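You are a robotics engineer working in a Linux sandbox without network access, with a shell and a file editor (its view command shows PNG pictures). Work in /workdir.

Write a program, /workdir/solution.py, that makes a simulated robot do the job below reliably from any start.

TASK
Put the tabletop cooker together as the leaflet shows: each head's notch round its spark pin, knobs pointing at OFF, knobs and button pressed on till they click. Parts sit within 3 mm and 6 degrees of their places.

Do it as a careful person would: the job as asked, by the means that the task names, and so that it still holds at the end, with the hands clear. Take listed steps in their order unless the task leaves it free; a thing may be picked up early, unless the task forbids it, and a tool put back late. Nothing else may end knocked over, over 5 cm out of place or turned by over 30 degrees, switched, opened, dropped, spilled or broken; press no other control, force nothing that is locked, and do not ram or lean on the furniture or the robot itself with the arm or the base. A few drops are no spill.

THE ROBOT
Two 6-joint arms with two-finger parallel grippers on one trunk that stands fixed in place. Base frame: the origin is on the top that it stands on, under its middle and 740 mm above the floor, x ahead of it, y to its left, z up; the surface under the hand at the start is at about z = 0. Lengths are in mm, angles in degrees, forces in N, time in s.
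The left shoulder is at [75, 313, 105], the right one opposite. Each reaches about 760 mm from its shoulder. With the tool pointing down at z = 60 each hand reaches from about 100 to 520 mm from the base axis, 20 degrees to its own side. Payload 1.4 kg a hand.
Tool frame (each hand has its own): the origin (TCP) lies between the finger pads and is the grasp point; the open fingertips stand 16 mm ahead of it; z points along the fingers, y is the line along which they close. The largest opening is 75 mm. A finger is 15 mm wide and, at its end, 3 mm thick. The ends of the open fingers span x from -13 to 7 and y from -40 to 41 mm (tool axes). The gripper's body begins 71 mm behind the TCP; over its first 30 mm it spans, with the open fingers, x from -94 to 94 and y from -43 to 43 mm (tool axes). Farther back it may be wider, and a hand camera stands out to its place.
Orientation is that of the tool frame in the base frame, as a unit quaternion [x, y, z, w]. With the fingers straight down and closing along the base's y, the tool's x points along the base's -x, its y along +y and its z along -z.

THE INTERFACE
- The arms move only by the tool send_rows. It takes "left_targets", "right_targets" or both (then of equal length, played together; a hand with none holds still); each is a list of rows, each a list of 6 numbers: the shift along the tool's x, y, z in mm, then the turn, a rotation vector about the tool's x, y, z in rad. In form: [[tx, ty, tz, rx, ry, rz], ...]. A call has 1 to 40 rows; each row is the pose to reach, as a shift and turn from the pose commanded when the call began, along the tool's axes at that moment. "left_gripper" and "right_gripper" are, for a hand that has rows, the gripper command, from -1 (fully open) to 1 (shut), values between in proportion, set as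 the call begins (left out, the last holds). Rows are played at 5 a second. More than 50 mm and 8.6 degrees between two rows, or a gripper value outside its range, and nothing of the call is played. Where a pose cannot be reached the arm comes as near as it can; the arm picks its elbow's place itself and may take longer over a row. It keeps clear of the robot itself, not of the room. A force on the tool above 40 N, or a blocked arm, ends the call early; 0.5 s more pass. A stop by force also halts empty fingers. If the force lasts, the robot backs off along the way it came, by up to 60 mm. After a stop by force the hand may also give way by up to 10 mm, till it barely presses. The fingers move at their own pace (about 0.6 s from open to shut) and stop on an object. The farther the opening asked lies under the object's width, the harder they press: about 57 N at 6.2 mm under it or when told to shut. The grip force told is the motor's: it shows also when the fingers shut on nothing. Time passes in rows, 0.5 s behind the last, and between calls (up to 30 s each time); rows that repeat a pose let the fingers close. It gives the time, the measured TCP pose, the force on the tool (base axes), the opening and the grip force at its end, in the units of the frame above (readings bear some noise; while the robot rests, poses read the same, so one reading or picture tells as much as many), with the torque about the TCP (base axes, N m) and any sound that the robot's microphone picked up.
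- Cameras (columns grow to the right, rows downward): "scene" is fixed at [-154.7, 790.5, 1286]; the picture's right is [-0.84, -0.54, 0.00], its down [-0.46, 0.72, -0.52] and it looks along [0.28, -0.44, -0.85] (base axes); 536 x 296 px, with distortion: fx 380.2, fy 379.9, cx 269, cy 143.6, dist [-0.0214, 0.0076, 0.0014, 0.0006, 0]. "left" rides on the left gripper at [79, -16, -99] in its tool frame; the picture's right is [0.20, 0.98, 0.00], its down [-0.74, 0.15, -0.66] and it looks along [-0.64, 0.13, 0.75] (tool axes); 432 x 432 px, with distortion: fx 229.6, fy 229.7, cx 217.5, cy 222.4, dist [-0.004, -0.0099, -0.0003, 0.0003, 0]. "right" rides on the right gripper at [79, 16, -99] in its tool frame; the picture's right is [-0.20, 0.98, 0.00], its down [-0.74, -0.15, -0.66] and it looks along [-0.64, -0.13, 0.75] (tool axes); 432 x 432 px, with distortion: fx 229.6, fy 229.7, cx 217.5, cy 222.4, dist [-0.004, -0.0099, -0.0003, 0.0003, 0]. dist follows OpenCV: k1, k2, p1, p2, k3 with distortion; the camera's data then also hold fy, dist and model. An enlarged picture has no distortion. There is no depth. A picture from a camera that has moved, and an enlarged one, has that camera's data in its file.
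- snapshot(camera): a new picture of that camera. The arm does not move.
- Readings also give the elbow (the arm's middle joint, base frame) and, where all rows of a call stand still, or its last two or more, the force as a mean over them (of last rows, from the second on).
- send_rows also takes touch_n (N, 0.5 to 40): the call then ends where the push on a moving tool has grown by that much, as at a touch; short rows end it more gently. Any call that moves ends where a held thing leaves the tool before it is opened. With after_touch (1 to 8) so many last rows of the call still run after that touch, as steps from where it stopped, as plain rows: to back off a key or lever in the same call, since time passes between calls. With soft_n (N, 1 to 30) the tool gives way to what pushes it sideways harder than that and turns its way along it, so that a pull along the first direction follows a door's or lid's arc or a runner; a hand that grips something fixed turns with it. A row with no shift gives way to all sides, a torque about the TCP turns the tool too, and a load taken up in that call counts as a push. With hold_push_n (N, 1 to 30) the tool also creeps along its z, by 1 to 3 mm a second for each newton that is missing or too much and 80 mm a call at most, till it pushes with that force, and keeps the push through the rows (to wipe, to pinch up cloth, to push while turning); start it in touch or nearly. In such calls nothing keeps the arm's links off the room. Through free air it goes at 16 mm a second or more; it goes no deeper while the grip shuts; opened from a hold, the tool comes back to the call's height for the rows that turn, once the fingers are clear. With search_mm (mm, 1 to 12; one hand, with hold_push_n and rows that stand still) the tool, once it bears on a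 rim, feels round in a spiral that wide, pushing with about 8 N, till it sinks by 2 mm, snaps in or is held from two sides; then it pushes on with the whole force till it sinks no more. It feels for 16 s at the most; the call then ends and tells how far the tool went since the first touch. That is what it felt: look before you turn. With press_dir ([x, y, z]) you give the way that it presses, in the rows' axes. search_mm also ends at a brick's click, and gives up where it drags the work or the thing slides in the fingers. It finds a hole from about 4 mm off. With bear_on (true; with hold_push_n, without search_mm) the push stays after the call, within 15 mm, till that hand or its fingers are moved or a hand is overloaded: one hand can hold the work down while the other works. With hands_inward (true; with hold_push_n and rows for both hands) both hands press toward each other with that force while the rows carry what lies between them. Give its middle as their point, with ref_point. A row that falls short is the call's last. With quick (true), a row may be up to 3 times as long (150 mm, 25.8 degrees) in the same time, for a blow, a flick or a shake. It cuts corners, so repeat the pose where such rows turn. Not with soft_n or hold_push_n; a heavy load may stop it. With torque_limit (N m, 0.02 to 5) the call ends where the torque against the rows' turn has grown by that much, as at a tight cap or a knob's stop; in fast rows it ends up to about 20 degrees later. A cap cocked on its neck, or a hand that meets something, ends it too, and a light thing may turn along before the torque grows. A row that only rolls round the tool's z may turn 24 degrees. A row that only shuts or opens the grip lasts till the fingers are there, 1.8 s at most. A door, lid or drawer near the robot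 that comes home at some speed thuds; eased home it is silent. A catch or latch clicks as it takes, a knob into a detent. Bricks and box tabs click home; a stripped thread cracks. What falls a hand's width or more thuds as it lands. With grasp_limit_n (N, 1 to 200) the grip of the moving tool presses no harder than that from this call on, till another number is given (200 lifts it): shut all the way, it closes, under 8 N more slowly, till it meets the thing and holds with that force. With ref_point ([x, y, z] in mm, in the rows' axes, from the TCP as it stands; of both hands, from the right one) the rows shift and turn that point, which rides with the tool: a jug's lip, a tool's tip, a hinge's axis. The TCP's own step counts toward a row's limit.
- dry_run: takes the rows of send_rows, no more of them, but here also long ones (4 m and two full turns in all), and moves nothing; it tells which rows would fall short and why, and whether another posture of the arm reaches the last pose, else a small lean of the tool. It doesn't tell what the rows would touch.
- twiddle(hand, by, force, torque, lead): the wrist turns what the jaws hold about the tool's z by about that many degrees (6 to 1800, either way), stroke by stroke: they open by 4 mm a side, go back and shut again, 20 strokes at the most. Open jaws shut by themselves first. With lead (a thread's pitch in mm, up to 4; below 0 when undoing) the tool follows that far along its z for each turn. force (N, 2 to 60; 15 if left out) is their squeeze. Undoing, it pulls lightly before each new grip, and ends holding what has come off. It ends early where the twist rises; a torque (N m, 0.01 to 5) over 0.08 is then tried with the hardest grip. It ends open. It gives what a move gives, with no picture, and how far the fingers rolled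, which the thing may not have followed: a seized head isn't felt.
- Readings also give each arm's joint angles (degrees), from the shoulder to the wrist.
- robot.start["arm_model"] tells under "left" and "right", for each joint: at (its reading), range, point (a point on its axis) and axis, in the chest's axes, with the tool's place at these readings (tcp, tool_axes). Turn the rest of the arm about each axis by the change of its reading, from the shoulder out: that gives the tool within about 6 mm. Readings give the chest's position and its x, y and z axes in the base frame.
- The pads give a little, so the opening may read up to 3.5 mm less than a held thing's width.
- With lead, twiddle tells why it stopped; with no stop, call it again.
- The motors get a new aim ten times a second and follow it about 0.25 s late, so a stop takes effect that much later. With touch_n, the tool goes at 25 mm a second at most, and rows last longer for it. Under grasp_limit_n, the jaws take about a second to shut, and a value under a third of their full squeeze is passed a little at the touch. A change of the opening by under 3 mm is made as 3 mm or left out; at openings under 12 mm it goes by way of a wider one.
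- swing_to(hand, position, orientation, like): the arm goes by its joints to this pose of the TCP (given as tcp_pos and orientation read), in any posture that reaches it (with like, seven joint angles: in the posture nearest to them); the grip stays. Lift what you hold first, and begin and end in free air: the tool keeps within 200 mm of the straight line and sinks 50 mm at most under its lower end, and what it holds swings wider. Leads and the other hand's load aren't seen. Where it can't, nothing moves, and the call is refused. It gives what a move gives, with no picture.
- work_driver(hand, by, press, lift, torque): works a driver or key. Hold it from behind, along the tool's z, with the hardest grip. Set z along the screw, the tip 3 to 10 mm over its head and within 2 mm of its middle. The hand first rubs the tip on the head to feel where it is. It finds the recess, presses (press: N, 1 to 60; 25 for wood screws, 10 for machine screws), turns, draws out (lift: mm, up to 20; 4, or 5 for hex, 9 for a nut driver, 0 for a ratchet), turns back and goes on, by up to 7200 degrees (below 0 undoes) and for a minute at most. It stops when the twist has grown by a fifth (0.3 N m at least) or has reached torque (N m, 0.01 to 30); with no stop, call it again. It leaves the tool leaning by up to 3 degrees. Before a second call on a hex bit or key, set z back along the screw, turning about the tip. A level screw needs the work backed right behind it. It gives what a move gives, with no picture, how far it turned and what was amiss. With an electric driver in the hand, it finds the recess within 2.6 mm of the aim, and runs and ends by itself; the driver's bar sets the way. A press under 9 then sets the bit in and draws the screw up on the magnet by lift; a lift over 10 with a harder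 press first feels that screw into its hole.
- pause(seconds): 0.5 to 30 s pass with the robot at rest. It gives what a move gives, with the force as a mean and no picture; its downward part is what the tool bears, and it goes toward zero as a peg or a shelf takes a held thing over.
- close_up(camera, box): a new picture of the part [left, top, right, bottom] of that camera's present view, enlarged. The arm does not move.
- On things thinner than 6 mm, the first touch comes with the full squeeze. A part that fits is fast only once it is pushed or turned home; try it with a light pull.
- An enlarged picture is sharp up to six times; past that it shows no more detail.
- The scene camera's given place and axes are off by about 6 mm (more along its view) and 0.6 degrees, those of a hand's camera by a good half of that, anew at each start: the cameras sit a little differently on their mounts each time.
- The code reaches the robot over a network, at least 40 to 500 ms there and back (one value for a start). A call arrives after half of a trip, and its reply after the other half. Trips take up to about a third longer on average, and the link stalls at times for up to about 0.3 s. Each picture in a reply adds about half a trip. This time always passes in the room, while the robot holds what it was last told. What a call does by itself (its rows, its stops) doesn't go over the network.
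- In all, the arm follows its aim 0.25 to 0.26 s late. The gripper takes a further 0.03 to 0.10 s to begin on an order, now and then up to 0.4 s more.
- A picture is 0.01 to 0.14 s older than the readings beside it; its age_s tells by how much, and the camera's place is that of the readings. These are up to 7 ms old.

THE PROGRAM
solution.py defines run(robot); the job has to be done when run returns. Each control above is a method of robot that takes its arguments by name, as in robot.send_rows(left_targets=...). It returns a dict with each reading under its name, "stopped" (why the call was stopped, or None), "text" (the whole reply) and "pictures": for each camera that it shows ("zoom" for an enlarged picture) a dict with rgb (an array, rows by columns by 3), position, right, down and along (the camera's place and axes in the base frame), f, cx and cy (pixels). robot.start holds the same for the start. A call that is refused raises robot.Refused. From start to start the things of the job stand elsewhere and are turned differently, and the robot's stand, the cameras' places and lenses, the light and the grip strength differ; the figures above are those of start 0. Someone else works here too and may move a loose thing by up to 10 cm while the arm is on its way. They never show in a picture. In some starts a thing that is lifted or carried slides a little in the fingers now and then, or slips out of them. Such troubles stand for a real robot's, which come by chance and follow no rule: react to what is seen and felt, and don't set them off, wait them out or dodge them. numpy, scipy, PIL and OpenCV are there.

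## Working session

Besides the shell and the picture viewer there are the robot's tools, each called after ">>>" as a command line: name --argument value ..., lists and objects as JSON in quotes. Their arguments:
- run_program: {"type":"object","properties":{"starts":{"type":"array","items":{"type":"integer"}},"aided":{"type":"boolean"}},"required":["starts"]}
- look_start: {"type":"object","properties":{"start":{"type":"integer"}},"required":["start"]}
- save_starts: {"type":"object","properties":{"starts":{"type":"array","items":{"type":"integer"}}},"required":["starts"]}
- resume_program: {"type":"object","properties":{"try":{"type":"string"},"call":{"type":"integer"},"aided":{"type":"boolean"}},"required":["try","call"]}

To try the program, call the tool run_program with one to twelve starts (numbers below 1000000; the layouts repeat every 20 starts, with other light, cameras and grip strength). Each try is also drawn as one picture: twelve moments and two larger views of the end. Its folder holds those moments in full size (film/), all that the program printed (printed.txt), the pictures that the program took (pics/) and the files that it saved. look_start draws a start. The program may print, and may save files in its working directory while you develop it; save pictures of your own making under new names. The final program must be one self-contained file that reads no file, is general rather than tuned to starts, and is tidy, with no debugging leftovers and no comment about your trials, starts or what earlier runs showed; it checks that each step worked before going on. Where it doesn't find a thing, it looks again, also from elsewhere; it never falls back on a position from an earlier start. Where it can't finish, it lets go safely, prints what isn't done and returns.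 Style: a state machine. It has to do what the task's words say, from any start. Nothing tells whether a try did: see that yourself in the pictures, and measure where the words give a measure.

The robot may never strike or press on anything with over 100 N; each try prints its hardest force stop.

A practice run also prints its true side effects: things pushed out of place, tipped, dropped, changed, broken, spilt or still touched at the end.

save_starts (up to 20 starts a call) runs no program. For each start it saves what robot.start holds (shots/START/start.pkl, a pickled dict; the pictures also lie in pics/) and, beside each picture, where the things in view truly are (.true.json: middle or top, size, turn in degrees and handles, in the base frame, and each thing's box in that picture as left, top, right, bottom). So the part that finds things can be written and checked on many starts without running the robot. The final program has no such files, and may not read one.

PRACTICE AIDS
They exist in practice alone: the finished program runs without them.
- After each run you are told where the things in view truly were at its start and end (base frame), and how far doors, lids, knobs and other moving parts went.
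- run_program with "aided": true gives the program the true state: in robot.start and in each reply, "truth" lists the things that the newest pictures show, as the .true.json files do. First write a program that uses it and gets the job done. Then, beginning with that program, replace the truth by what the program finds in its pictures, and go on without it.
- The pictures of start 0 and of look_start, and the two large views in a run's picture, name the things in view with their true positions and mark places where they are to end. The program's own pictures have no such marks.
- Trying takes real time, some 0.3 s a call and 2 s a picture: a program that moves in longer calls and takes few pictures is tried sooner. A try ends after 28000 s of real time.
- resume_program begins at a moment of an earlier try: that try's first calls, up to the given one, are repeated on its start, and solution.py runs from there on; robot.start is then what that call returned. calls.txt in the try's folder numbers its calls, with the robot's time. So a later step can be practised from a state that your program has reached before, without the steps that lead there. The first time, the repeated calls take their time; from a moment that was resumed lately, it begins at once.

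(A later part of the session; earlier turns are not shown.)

View /workdir/dev/m.png

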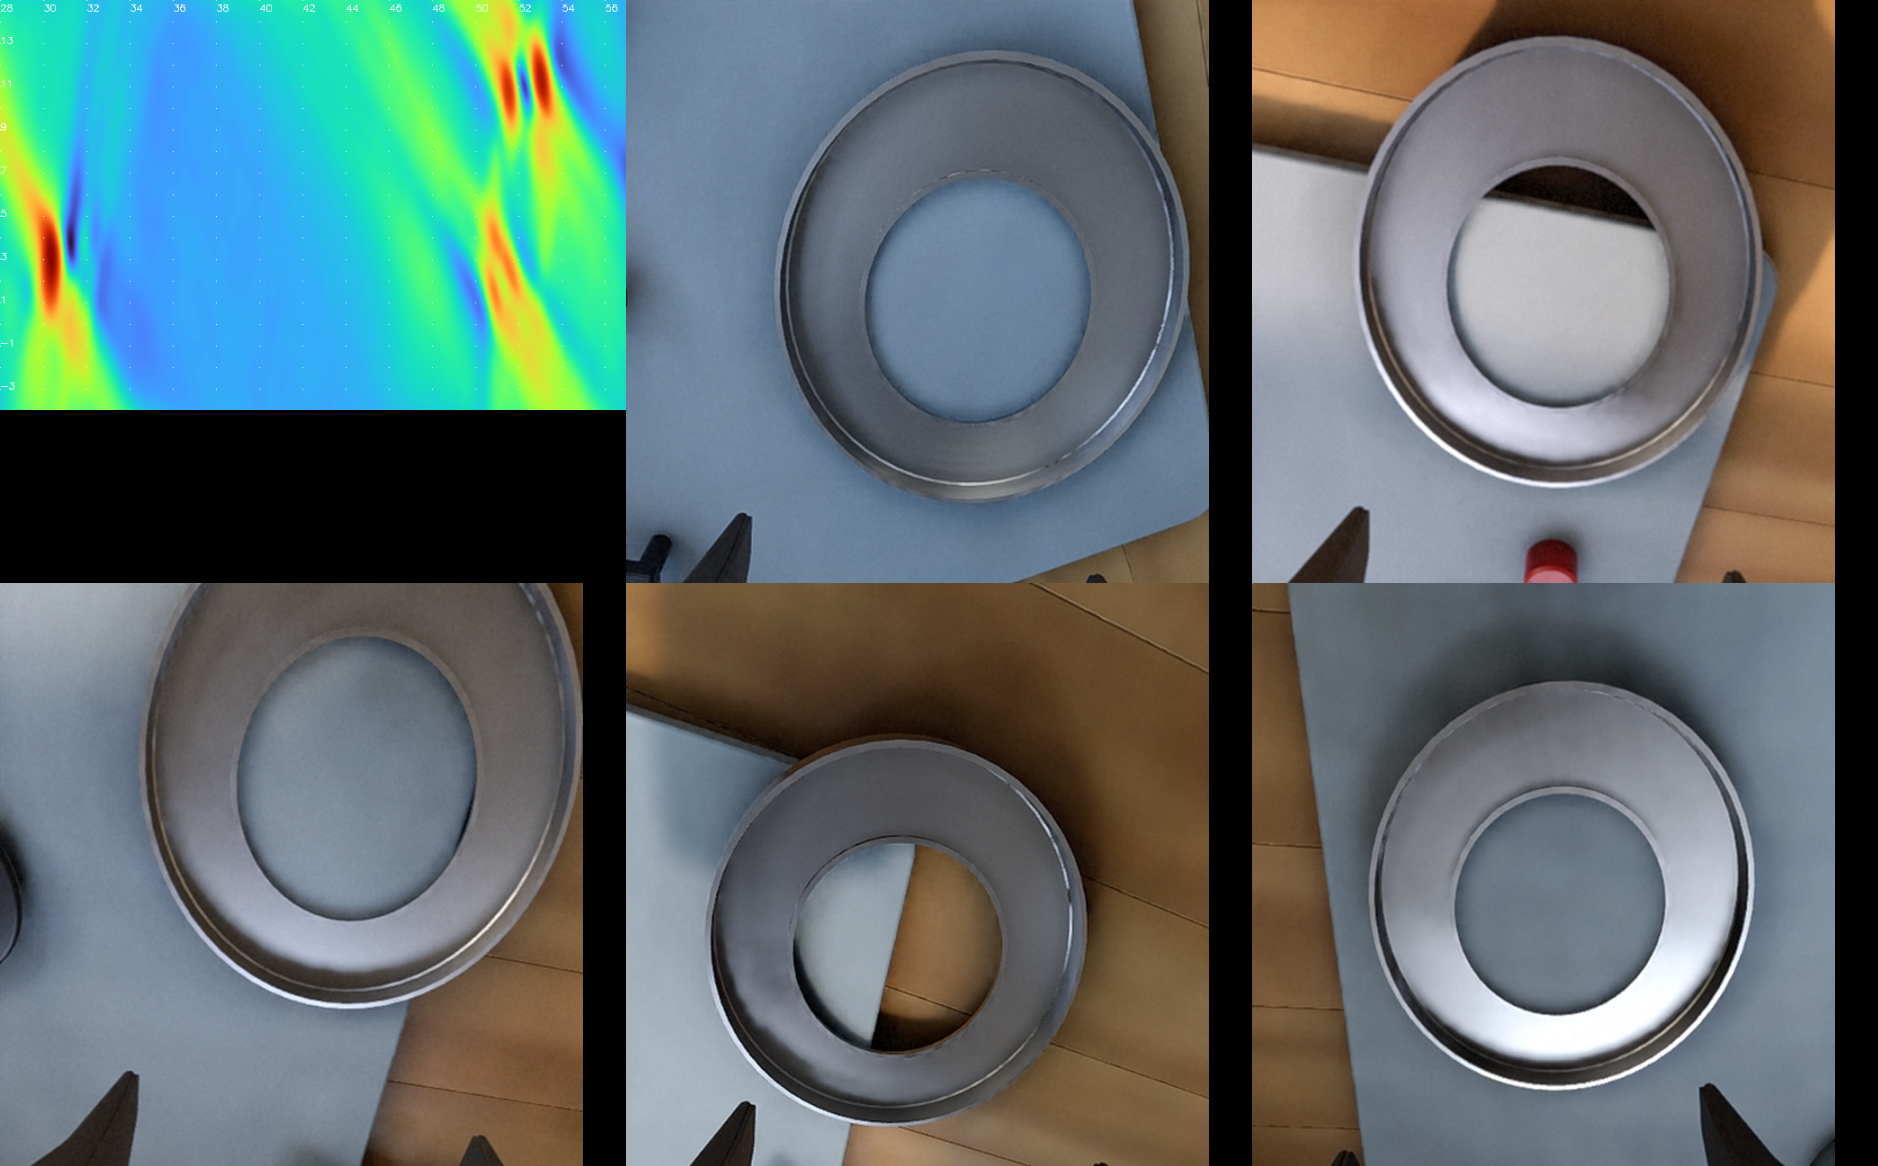

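```bash
cd /workdir && ls . src dev runs && wc -l src/* && cat src/a_geom.py src/b_solids.py src/c_models.py
```

```text
.:
dev
pics
runs
shots
solution.py
src
start0

dev:
an1.py
an2.py
an3.py
base0.py
cal1.py
cal2.py
cal3.py
ck.pkl
d0.pkl
d10.pkl
d12.pkl
d13.pkl
d16.pkl
d2.pkl
d24.pkl
d25.pkl
d31.pkl
d39.pkl
d47.pkl
data.py
det.py
ed.py
ex1.pkl
ex1.py
fing.pkl
fit_cooker.py
fit_finger.py
fit_parts.py
fitlab.py
lab.py
lay.py
lg.py
m.png
mk.sh
mont.py
prof.py
rec.py
rect.py
scenes_a.png
sight.pkl
t1.py
t2.py

runs:
002_start1
003_start1
004_start1
004_start4
005_start19
005_start2
006_start8
007_start0
007_start12
008_start10
008_start13
008_start16
008_start2
008_start24
008_start25
008_start31
008_start35
008_start39
008_start47

src:
a_geom.py
b_solids.py
c_models.py
d_vision.py
e_plan.py
f_arm.py
g_routes.py
h_calib.py
i_find.py
   82 src/a_geom.py
  127 src/b_solids.py
   68 src/c_models.py
  191 src/d_vision.py
   84 src/e_plan.py
  146 src/f_arm.py
   51 src/g_routes.py
   38 src/h_calib.py
  120 src/i_find.py
  907 total
import collections
import functools
import itertools

import cv2
import numpy as np
from scipy.optimize import least_squares
from scipy.spatial import ConvexHull
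from scipy.spatial.transform import Rotation

cv2.setNumThreads(1)

# ---------------------------------------------------------------- geometry
# Poses are 4 x 4 matrices in mm; angles are degrees, rotation vectors radians.

UP = np.array([0.0, 0.0, 1.0])
norm = np.linalg.norm


def pose(rot=None, at=(0, 0, 0)):
    m = np.eye(4)
    if rot is not None:
        m[:3, :3] = rot
    m[:3, 3] = at
    return m


def shift(x=0.0, y=0.0, z=0.0):
    return pose(at=(x, y, z))


def rot_of(vec):
    return cv2.Rodrigues(np.array(vec, float))[0]


def vec_of(rot):
    return Rotation.from_matrix(rot[:3, :3]).as_rotvec()


def turn(axis, degrees):
    return pose(rot_of(np.eye(3)["xyz".index(axis)] * np.radians(degrees)))


def inv(m):
    return pose(m[:3, :3].T, -m[:3, :3].T @ m[:3, 3])


def apply(m, points):
    return np.asarray(points, float) @ m[:3, :3].T + m[:3, 3]


def unit(v):
    return v / np.maximum(norm(v, axis=-1, keepdims=True), 1e-9)


def nudge(m, step):
    """The pose m shifted by step[:3] and turned by step[3:] about its own origin (outer axes)."""
    return pose(rot_of(step[3:]) @ m[:3, :3], m[:3, 3] + step[:3])


def between(a, b):
    """The step that nudges pose a to pose b."""
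    return np.r_[b[:3, 3] - a[:3, 3], vec_of(b[:3, :3] @ a[:3, :3].T)]


def yaw_of(m):
    return np.degrees(np.arctan2(m[1, 0] - m[0, 1], m[0, 0] + m[1, 1]))


def tilt_of(m):
    return np.degrees(np.arccos(np.clip(m[2, 2], -1, 1)))


def wrap(degrees, period=360.0):
    return (degrees + period / 2) % period - period / 2


def spread(mm, degrees):
    """Six standard deviations of a pose; each argument is one number or one for each axis."""
    return np.r_[np.ones(3) * mm, np.radians(np.ones(3) * degrees)]


# ---------------------------------------------------------------- solids
# A solid lists points and tangents on its edges, and tells how far rays go before they meet it.


def segments(ends, pitch):
    points, tangents = [], []
    for a, b in np.array(ends, float):
        n = max(2, int(round(norm(b - a) / pitch)))
        points.append(a + (b - a) * ((np.arange(n) + 0.5) / n)[:, None])
        tangents.append(np.tile(unit(b - a), (n, 1)))
    return np.vstack(points), np.vstack(tangents)


class Lathe:
    """A body of revolution about an upright axis; the profile lists (radius, height)."""

    def __init__(self, profile, at=(0, 0), count=48, dark=False, plain=(), notch=None):
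        self.profile, self.at, self.dark = np.array(profile, float), np.r_[at, 0.0], dark
        angle = (np.arange(count) + 0.5) * 2 * np.pi / count
        ring = np.c_[np.cos(angle), np.sin(angle), 0 * angle]
        rims = [(r, z) for i, (r, z) in enumerate(self.profile) if r > 0 and i not in plain]
        points = np.vstack([ring * r + UP * z for r, z in rims])
        keep = np.ones(len(points), bool)
        if notch:
            keep = (points[:, 0] < notch[0]) | (abs(points[:, 1]) > notch[1])
        self.points = points[keep] + self.at
        self.tangents = np.tile(np.cross(UP, ring), (len(rims), 1))[keep]
        self.walls = [(a[0], a[1], b[1]) for a, b in zip(self.profile, self.profile[1:])
                      if a[0] == b[0] > 0 and b[1] - a[1] > 3.2]
        low, high = self.profile[:, 1].min(), self.profile[:, 1].max()
        self.middle = self.at + UP * (low + high) / 2
        self.radius = np.hypot(self.profile[:, 0].max(), (high - low) / 2)

    def edges(self, eye):
        points, tangents = [self.points], [self.tangents]
        x, y, _ = eye - self.at
        for (r, low, high), side in itertools.product(self.walls, (-1, 1)):
            angle = np.arctan2(y, x) + side * np.arccos(min(1.0, r / max(np.hypot(x, y), 1e-6)))
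            foot = self.at + [r * np.cos(angle), r * np.sin(angle), 0]
            points.append(foot + np.outer(low + (high - low) * np.array([0.2, 0.5, 0.8]), UP))
            tangents.append(np.tile(UP, (3, 1)))
        return np.vstack(points), np.vstack(tangents)

    def hit(self, eye, rays):
        o = eye - self.at
        (r0, z0), (r1, z1) = self.profile[:-1].T[:, :, None], self.profile[1:].T[:, :, None]
        dd, od, oo = (rays[:, :2] ** 2).sum(1), rays[:, :2] @ o[:2], o[:2] @ o[:2]
        dz, flat = rays[:, 2], z0 == z1
        with np.errstate(all="ignore"):
            t = (z0 - o[2]) / dz
            r = np.sqrt(oo + t * (2 * od + t * dd))
            best = np.where(flat & ((r - r0) * (r - r1) <= 0) & (t > 0), t, np.inf)
            slope = (r1 - r0) / (z1 - z0)
            base = r0 + slope * (o[2] - z0)
            a, b, c = dd - (slope * dz) ** 2, od - base * slope * dz, oo - base ** 2
            root = np.sqrt(b * b - a * c)
            for t in ((-b - root) / a, (-b + root) / a):
                z = o[2] + t * dz
                best = np.where(((z - z0) * (z - z1) <= 0) & (t > 0) & (t < best), t, best)
        return best.min(0)


class Block:
    """A convex body, given by its corners."""

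    def __init__(self, corners, pitch=4.0, dark=False):
        self.corners, self.dark = np.array(corners, float), dark
        hull = ConvexHull(self.corners)
        self.planes = np.unique(hull.equations.round(6), axis=0)
        ends = sorted({tuple(sorted(set(hull.simplices[i]) & set(hull.simplices[j])))
                       for i, near in enumerate(hull.neighbors) for j in near
                       if hull.equations[i, :3] @ hull.equations[j, :3] < 0.9999})
        self.points, self.tangents = segments(self.corners[np.array(ends)], pitch)
        self.middle = self.corners.mean(0)
        self.radius = norm(self.corners - self.middle, axis=1).max()

    def edges(self, eye):
        return self.points, self.tangents

    def hit(self, eye, rays):
        along = self.planes[:, :3] @ rays.T
        with np.errstate(all="ignore"):
            t = -(self.planes[:, :3] @ eye + self.planes[:, 3])[:, None] / along
        enter = np.where(along < 0, t, 0).max(0)
        leave = np.where(along >= 0, t, np.inf).min(0)
        return np.where(enter < leave, enter, np.inf)


class Lines:
    """A chain of edges on another solid: the mark that tells which way a part points."""

    def __init__(self, corners):
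        self.points, self.tangents = segments(list(zip(corners, corners[1:])), 1.0)
        self.dark, self.middle, self.radius = False, self.points.mean(0), 0.0

    def edges(self, eye):
        return self.points, self.tangents

    def hit(self, eye, rays):
        return np.full(len(rays), np.inf)


def box(xs, ys, zs, yaw=0.0, bevel=0.0, **style):
    corners = np.array(list(itertools.product(xs, ys, zs)), float)
    if bevel:
        inward = np.sign(corners.mean(0) - corners) * bevel
        corners = np.vstack([corners + inward * (1 - axis) for axis in np.eye(3)])
    return Block(apply(turn("z", yaw), corners), **style)


def skin(solids):
    """Points spread over the edges of the solids."""
    points = np.vstack([solid.points for solid in solids])
    return points[np.unique((points / 2).round(), axis=0, return_index=True)[1]]


def first_hit(solids, eye, rays):
    """How far each unit ray from the eye goes before it meets one of the solids."""
    best = np.full(len(rays), np.inf)
    for solid in solids:
        to = solid.middle - eye
        near = np.flatnonzero(to @ to - (rays @ to) ** 2 < solid.radius ** 2)
        if len(near):
            best[near] = np.minimum(best[near], solid.hit(eye, rays[near]))
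    return best


# ---------------------------------------------------------------- the cooker, its parts and the hand
# The cooker's origin is the middle of its top; x points to its back, the side of the spark pins and
# of OFF. A part's origin is the middle of its underside; x points along its notch or pointer.

TOP, BOARD, OPEN = 56.0, 10.0, 75.0
BURNERS, SHAFTS, STEMS = [(40, 78), (40, -78)], [(-78, 78), (-78, -78)], [(-78, 0)]
SOCKETS = [(x + dx, y + dy) for x, y in BURNERS for dx in (-58, 58) for dy in (-58, 58)]

FITTINGS = (
    [Lathe([(8.4, 0), (8.4, 4.5), (8.05, 4.85), (5.05, 4.85), (4.7, 4.5), (4.7, 0)], at, 24, dark=True)
     for at in SOCKETS]
    + [Lathe([(30.9, 0), (30.9, 1.9), (29.9, 2.9), (14.3, 2.9), (14.3, 14.7), (13.3, 15.7), (0, 15.7)], at)
       for at in BURNERS]
    + [Lathe([(2, 2.9), (2, 23.6), (1, 24.6), (0, 24.6)], (x + 26.7, y), 8) for x, y in BURNERS]
    + [Lathe([(9, 0), (9, 0.8), (3, 0.8), (3, 11.8), (2, 12.8), (0, 12.8)], at, 24) for at in SHAFTS + STEMS])
CASING = [box((-120, 120), (-160, 160), (-TOP, 0))]
LEAFLET = [Block([(x, y, z) for y in (-212, 212) for x, z in ((5, 0), (95, 270), (220, 270), (220, 0))])]
ARM_FOOT = [Lathe([(48, 0), (48, 150), (0, 150)])]


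class Kind:
    """A kind of part. It looks the same when turned by its period; a round one has period 0."""

    def __init__(self, name, places, level, period, solids):
        self.name, self.period, self.solids = name, period, solids
        self.seats = [shift(x, y, level) for x, y in places]
        self.skin = skin(solids)
        self.radius, self.height = norm(self.skin[:, :2], axis=1).max(), max(s.points[:, 2].max() for s in solids)


DRIP_RING = Kind("drip ring", BURNERS, 0.0, 0, [
    Lathe([(53, 0), (53, 11), (51.5, 11), (51.5, 2.5), (33, 2.5), (32, 1.5), (32, 0)], count=72)])
HEAD = Kind("burner head", BURNERS, 2.9, 360, [
    Lathe([(28, 0), (28, 13), (27, 14), (16.4, 14), (16.4, 19), (15.4, 20), (11.45, 20), (11.45, 0)],
          plain=(7,), notch=(20, 5.55)),
    Lines([(26.4, 5.55, 14), (21.3, 5.55, 14), (21.3, -5.55, 14), (26.4, -5.55, 14)])])
FLAME_RING = Kind("flame ring", BURNERS, 16.9, 0, [
    Lathe([(22.5, 0.5), (22.5, 13.5), (22, 14), (17.75, 14), (16.95, 13.2), (16.95, 0.8)])])
LID = Kind("lid", BURNERS, 24.2, 0, [
    Lathe([(0, 0), (16, 0), (16, 6.7), (24.1, 6.7), (26, 8.6), (26, 10.1), (24.1, 12), (0, 12)], count=72, dark=True)])
SUPPORT = Kind("pan support", BURNERS, 0.0, 90, [solid for yaw in (0, 90, 180, 270) for solid in (
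    box((54.3, 61.7), (-61.7, 61.7), (16.5, 24), yaw, 0.8, dark=True),
    box((54.3, 61.7), (-2.85, 2.85), (16.5, 46), yaw, 0.8, dark=True),
    box((30.2, 61.7), (-2.85, 2.85), (36.4, 46), yaw, 0.8, dark=True),
    Lathe([(0, 0), (1.9, 0), (3.8, 1.9), (3.8, 17.5), (0, 17.5)], apply(turn("z", yaw), [58, 58, 0])[:2], 12, True))])
KNOB = Kind("knob", SHAFTS, 0.8, 360, [
    Lathe([(0, 0), (17, 0), (17.65, 0.65), (17.65, 12.25), (17, 12.9), (0, 12.9)], dark=True),
    box((-17.85, 17.85), (-5.8, 5.8), (11.9, 27), bevel=1.6, dark=True, pitch=1.5),
    Lines([(16.8, 1.3, 27), (3.8, 1.3, 27), (3.8, -1.3, 27), (16.8, -1.3, 27)])])
BUTTON = Kind("spark button", STEMS, 0.8, 0, [
    Lathe([(10, 0), (10, 16.8), (8.8, 18), (8, 18), (0, 18)], count=36)])
ORDER = [DRIP_RING, HEAD, FLAME_RING, LID, SUPPORT, KNOB, BUTTON]

FINGER = [[(5.12, 0.12, 16), (5.12, 2.92, 16), (-5.61, 0.15, 16.11), (-5.61, 1.5, 16.11)],
          [(5.38, 0.61, -11.28), (5.38, 7.65, -11.28), (-18.05, 0.1, 1.75), (-18.05, 5, 1.75)],
          [(6.13, 3.74, -55), (6.13, 25.47, -55), (-67.12, 3.14, -55), (-67.12, 29.34, -55)]]
SLIDE_RAIL = np.array(list(itertools.product((-94, 12), (-62, 62), (-100, -67))), float)
PALM = np.array([(x, y, z) for z, front, side in ((-71, 94, 43), (-101, 122, 50))
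                 for x in np.linspace(-94, front, 11) for y in np.linspace(-side, side, 5)])


@functools.lru_cache(maxsize=None)
def fingers(width, pitch=4.0):
    sections = np.array(FINGER) + [0, width / 2, 0]
    return [Block(np.vstack(pair) * [1, side, 1], pitch, dark=True)
            for side in (1, -1) for pair in zip(sections, sections[1:])]
```

```bash
cd /workdir && cat src/d_vision.py src/e_plan.py
```

```text
# ---------------------------------------------------------------- fitting models to pictures


class View:
    """A picture, the pose of its camera, and the pixels that the camera's own hand covers."""

    def __init__(self, picture, camera, own=()):
        self.picture, self.rgb, self.camera = picture, picture["rgb"], camera
        self.focal = np.array([picture["f"], picture.get("fy", picture["f"])])
        self.centre = np.array([picture["cx"], picture["cy"]]) - 0.5
        self.dist, self.shrunken = picture.get("dist"), {}
        self.size = np.array(self.rgb.shape[1::-1])
        self.tone = cv2.GaussianBlur(self.rgb.astype(np.float32), (0, 0), 0.7)
        self.grain = max(0.5, float(np.median(norm(self.tone[2:] - self.tone[:-2], axis=2))) / 4)
        covered = np.zeros(self.rgb.shape[:2], np.uint8)
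        for corners in own:
            outline = cv2.convexHull(self.project(corners).round().astype(np.int32))
            cv2.fillConvexPoly(covered, outline, 1)
        rim = 2 * int(2 + self.focal[0] / 200) + 1
        self.covered = cv2.dilate(covered, np.ones((rim, rim), np.uint8)) > 0

    def project(self, points):
        p = (np.asarray(points, float) - self.camera[:3, 3]) @ self.camera[:3, :3]
        xy = p[..., :2] / np.maximum(p[..., 2:], 1.0)
        if self.dist is not None:
            k1, k2, p1, p2 = self.dist[:4]
            x, y = xy[..., 0], xy[..., 1]
            r2 = np.minimum(x * x + y * y, 2.5)
            xy = xy * (1 + k1 * r2 + k2 * r2 * r2)[..., None] + np.stack(
                [2 * p1 * x * y + p2 * (r2 + 2 * x * x), p1 * (r2 + 2 * y * y) + 2 * p2 * x * y], -1)
        return xy * self.focal + self.centre

    def shows(self, uv):
        inside = ((uv > 3) & (uv < self.size - 4)).all(-1)
        at = np.clip(uv, 0, self.size - 1).astype(int)
        return inside & ~self.covered[at[..., 1], at[..., 0]]

    def colours(self, uv):
        uv = np.clip(uv, -1, self.size).astype(np.float32)
        return cv2.remap(self.tone, uv[..., 0], uv[..., 1], cv2.INTER_CUBIC,
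                         borderMode=cv2.BORDER_REPLICATE).reshape(uv.shape[:-1] + (3,))

    def slopes(self, shrink):
        """The gradients along columns and rows of each colour of the shrunken picture."""
        if shrink not in self.shrunken:
            small = cv2.resize(self.tone, None, fx=1 / shrink, fy=1 / shrink, interpolation=cv2.INTER_AREA)
            small = np.log(cv2.GaussianBlur(small, (0, 0), 0.9) + 15)
            free = cv2.resize(np.uint8(~self.covered), small.shape[1::-1], interpolation=cv2.INTER_NEAREST)
            free = cv2.erode(free, np.ones((3, 3), np.uint8))
            self.shrunken[shrink] = np.array([cv2.Sobel(small, -1, *order).transpose(2, 0, 1) * free / 8
                                              for order in ((1, 0), (0, 1))])
        return self.shrunken[shrink]

    def scale(self, point):
        """Pixels to the mm at a point."""
        return self.focal[0] / max((point - self.camera[:3, 3]) @ self.camera[:3, 2], 20.0)


class Outline:
    """The edge points of a model that a view should show. Of dark solids, only the silhouette."""

    def __init__(self, view, solids, where, others=()):
        eye = apply(inv(where), view.camera[:3, 3])
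        edges = [solid.edges(eye) for solid in solids]
        points, tangents = (np.vstack(part) for part in zip(*edges))
        dark = np.concatenate([np.full(len(e[0]), s.dark) for e, s in zip(edges, solids)])
        keep = view.shows(view.project(apply(where, points)))
        points, tangents, dark = points[keep], tangents[keep], dark[keep]

        reach = norm(points - eye, axis=1)
        side = unit(np.cross(points - eye, tangents))
        rays = [unit(points - eye + side * s) for s in (0.04, -0.04)]
        black = [first_hit([s for s in solids if s.dark], eye, r) for r in rays]
        light = [first_hit([s for s in solids if not s.dark], eye, r) for r in rays]
        keep = np.minimum(black, light).max(0) > reach - 0.4
        keep &= ~dark | (np.isinf(black[0]) != np.isinf(black[1]))
        side[np.isinf(black[1])] *= -1
        for (blockers, at), aside in itertools.product(others, (-1.5, 1.5)):
            to = inv(at) @ where
            origin = apply(to, eye)
            rays = unit(apply(to, points + side * aside) - origin)
            black = first_hit([s for s in blockers if s.dark], origin, rays)
            light = first_hit([s for s in blockers if not s.dark], origin, rays)
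            keep &= (np.minimum(black, light) > reach - 3) & (~dark | np.isinf(black))

        self.view, self.points, self.dark = view, points[keep], dark[keep]
        self.uv = view.project(apply(where, self.points))
        along = unit(view.project(apply(where, self.points + 0.1 * tangents[keep])) - self.uv)
        outward = view.project(apply(where, self.points + 0.1 * side[keep])) - self.uv
        self.normals = np.c_[along[:, 1], -along[:, 0]]
        self.normals *= np.sign((outward * self.normals).sum(1))[:, None]

    def crossings(self, reach, most=6):
        """For each point, where edges cross its normal within the reach, and how clear they are."""
        steps = np.arange(-int(reach + 3), int(reach + 3) + 0.1, 0.5)
        line = self.uv[:, None] + self.normals[:, None] * steps[:, None]
        along = np.c_[-self.normals[:, 1], self.normals[:, 0]][:, None]
        profile = sum(self.view.colours(line + along * k) for k in (-2.4, -0.8, 0.8, 2.4)) / 4
        slope = profile[:, 2:] - profile[:, :-2]
        slope = np.where(self.dark[:, None], np.maximum(slope.mean(2) + slope.max(2), 0) / 2, norm(slope, axis=2) / 1.73)
        before, peak, after = slope[:, :-2], slope[:, 1:-1], slope[:, 2:]
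        place = steps[2:-2] + 0.25 * (before - after) / np.minimum(before - 2 * peak + after, -1e-6)
        peak = np.where((peak > before) & (peak >= after), peak, 0)
        order = np.argsort(-peak, axis=1)[:, :most]
        peak, place = np.take_along_axis(peak, order, 1), np.take_along_axis(place, order, 1)
        faint = np.maximum(3 * self.view.grain, peak[:, :1] * np.where(self.dark, 0.3, 0.06)[:, None])
        return np.where(peak > 0, place, 0), peak ** 2 / (peak ** 2 + faint ** 2)

    def agreement(self):
        """The share of the outline that lies on edges as it stands."""
        if len(self.uv) < 6:
            return 0.0
        place, clear = self.crossings(4)
        return (clear / (1 + (place / 2) ** 4)).max(1).mean()

    def best_slide(self, reach):
        """The shift in pixels, within the reach, that lays the outline best on edges, and its score."""
        shrink = max(1.0, round(reach / 11) / 2)
        span, stride = int(np.ceil(reach / shrink)), 1 + len(self.uv) // 200
        slopes = np.pad(self.view.slopes(shrink), ((0, 0), (0, 0), (span, span + 2), (span, span + 2)))
        total, cells = 0.0, ((self.uv[::stride] + 0.5) / shrink).astype(int)
        for (u, v), (nx, ny), dark in zip(cells, self.normals[::stride].tolist(), self.dark[::stride]):
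            gx, gy = slopes[..., v:v + 2 * span + 1, u:u + 2 * span + 1]
            across, along = gx * nx + gy * ny, abs(gx * ny - gy * nx).sum(0)
            across = across.sum(0) if dark else abs(across).sum(0)
            total = total + across / (abs(across) + 2 * along + (0.3 if dark else 0.09))
        v, u = np.unravel_index(total.argmax(), total.shape)
        return np.array([u - span, v - span]) * shrink, total.max() / len(cells)


Fit = collections.namedtuple("Fit", "pose support count doubt")


def slide(view, solids, where, reach, others=()):
    """The pose shifted across the view, by at most reach mm, to where it matches best, and its score."""
    outline = Outline(view, solids, where, others)
    if len(outline.uv) < 10:
        return where, 0.0
    scale = view.scale(apply(where, outline.points.mean(0)))
    pixels, score = outline.best_slide(reach * scale)
    return shift(*view.camera[:3, :2] @ pixels / scale) @ where, score


def fit(views, solids, start, leeway, others=(), prior=None, blur=(2.5, 1.0, 0.4)):
    """Refine a model's pose against the edges in the views.

    leeway gives the standard deviations about the prior pose. Each round scatters many guesses by
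    its blur (mm), pulls each onto the nearest edges and keeps the best. The result tells the share
    of the outline that lies on edges (support), its number of points and the pose's covariance.
    """
    result = Fit(start, 0.0, 0, np.diag(leeway ** 2))
    prior, stiffness = start if prior is None else prior, np.diag(leeway ** -2.0)
    scatter = np.random.default_rng(0).normal(size=(40, 6)) * np.linspace(0, 0.7, 40)[:, None]
    for mm in blur:
        where, rows = result.pose, []
        for view in views:
            outline = Outline(view, solids, where, others)
            if len(outline.uv) >= 6:
                scale = view.scale(apply(where, outline.points.mean(0)))
                fine = max(0.55, 0.11 * scale)
                place, clear = outline.crossings(3 * mm * scale)
                moved = [view.project(apply(nudge(where, step), outline.points)) for step in np.eye(6) * 1e-4]
                jacobian = ((moved - outline.uv) * outline.normals).sum(2).T / 1e-4
                rows.append((jacobian / fine, place / fine, clear, np.full(len(place), max(1.0, mm * scale / fine))))
        if not rows:
            return result._replace(support=0.0, count=0)
        jacobian, place, clear, coarse = (np.concatenate(part) for part in zip(*rows))
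        place, clear, back = place.T.astype(np.float32), clear.T.astype(np.float32), between(where, prior)
        products = (jacobian[:, :, None] * jacobian[:, None]).reshape(-1, 36)
        reach = np.linalg.inv((coarse ** -2 @ products).reshape(6, 6) / len(coarse) + stiffness / 2)
        steps = scatter @ np.linalg.cholesky((reach + reach.T) / 2).T
        for share in (0.6, 0.45, 0.3, 0.2, 0.12, 0.0, 0.0):
            width = np.maximum(1.2, share * coarse).astype(np.float32)
            miss = (place[:, None] - (steps @ jacobian.T).astype(np.float32)) / width
            weight = clear[:, None] / (1 + miss * miss) ** 2 / width ** 2
            hessian = (weight.sum(0) @ products).reshape(-1, 6, 6) + stiffness
            pull = (weight * place[:, None]).sum(0) @ jacobian + stiffness @ back
            steps = np.linalg.solve(hessian, pull[..., None])[..., 0]
        hits = (clear[:, None] / (1 + (miss / 1.2) ** 4)).max(0).sum(1)
        best = np.argmax(hits - (((steps - back) / leeway) ** 2).sum(1))
        result = Fit(nudge(where, steps[best]), hits[best] / len(coarse), len(coarse), np.linalg.inv(hessian[best]))
    return result


def fits_near(views, solids, guesses, reach, leeway, others=(), blur=(3.0, 2.0, 1.0, 0.4)):
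    """Fits that begin within reach mm of the likeliest of the guesses, the best first."""
    starts = sorted((slide(views[0], solids, guess, reach, others) for guess in guesses), key=lambda s: -s[1])
    fits = [fit(views, solids, start, leeway, others, blur=blur) for start, _ in starts[:10]]
    return sorted(fits, key=lambda found: -found.support * found.count / (found.count + 10))


# ---------------------------------------------------------------- the table seen from above

CELL, CORNER, CELLS = 2.0, np.array([-40.0, -600.0]), (400, 700)
GRID = np.dstack([np.moveaxis(np.indices(CELLS), 0, 2) * CELL + CORNER, np.zeros(CELLS)])


def cell_of(points):
    index = np.clip(((np.asarray(points)[..., :2] - CORNER) / CELL).round().astype(int), 0, np.array(CELLS) - 1)
    return index[..., 0], index[..., 1]


def patch(radius):
    """The x and y of the cells in a square round the origin."""
    half = int(radius / CELL)
    return np.mgrid[-half:half + 1, -half:half + 1] * CELL


def disc(radius, hole=-1.0):
    distance = np.hypot(*patch(radius))
    return ((distance <= radius) & (distance > hole)).astype(np.uint8)


def mean_over(image, mask):
    return cv2.filter2D(image.astype(np.float32), -1, (mask / mask.sum()).astype(np.float32))


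def from_above(view, height):
    """The picture laid on the grid at a height, and the cells that it shows."""
    points = GRID + UP * height
    rays, uv = unit(points - view.camera[:3, 3]), view.project(points)
    shown = view.shows(uv) & (rays @ view.camera[:3, 2] > 0.55) & (rays[..., 2] < -0.42)
    return np.maximum(view.colours(uv), 0) + 6, shown


def peaks(score, apart, least, most):
    """The best cells of a map of scores, at least so many mm apart."""
    score, found = score.astype(np.float32), []
    while len(found) < most and score.max() > least:
        found.append(np.unravel_index(score.argmax(), score.shape))
        cv2.circle(score, (int(found[-1][1]), int(found[-1][0])), int(apart / CELL), least, -1)
    return found


def cooker_guesses(view):
    """Poses at which dark spots on a light ground make the pattern of the cooker's sockets."""
    colours, shown = from_above(view, TOP + 3)
    light = np.log(colours.mean(2))
    spots = np.clip(cv2.erode(light, disc(19, 16)) - mean_over(light, disc(7)), 0, 0.7)
    spots = cv2.GaussianBlur(cv2.dilate(np.where(shown, spots, 0).astype(np.float32), disc(6)), (0, 0), 1.0)
    yaws = np.arange(-30, 31, 2)
    scores = np.array([sum(np.roll(spots, -(socket / CELL).round().astype(int), (0, 1))
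                           for socket in SOCKETS @ turn("z", yaw)[:2, :2].T) for yaw in yaws])
    return [shift(*GRID[cell] + UP * TOP) @ turn("z", yaws[scores.argmax(0)[cell]])
            for cell in peaks(scores.max(0), 30, 2.85, 3)]


def heights_of(bodies, ground):
    """The ground's heights with the bodies, each given as (solids, pose), standing on it."""
    heights = ground.astype(np.float32)
    for solids, where in bodies:
        points = apply(where, skin(solids))
        (top, left), (bottom, right) = cell_of(points.min(0) - CELL), cell_of(points.max(0) + CELL)
        window = np.s_[top:bottom + 1, left:right + 1]
        eye = points.mean(0) + UP * 2e4
        rays = unit(GRID[window].reshape(-1, 3) - eye)
        depth = first_hit(solids, apply(inv(where), eye), rays @ where[:3, :3])
        heights[window] = np.maximum(heights[window], (eye[2] + depth * rays[:, 2]).reshape(heights[window].shape))
    return heights


class Terrain:
    """What stands on the table, as a map of heights."""

    def __init__(self, bodies, ground):
        self.heights = heights_of(bodies, ground)
        self.widened = functools.lru_cache(maxsize=None)(lambda margin: cv2.dilate(self.heights, disc(margin)))

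    def room(self, tools, shape, margin):
        """For each tool pose, how far the shape stays above all that is within the margin sideways."""
        tools = np.asarray(tools)
        points = shape @ tools[..., :3, :3].swapaxes(-1, -2) + tools[..., None, :3, 3]
        return (points[..., 2] - self.widened(margin)[cell_of(points)]).min(-1)
```

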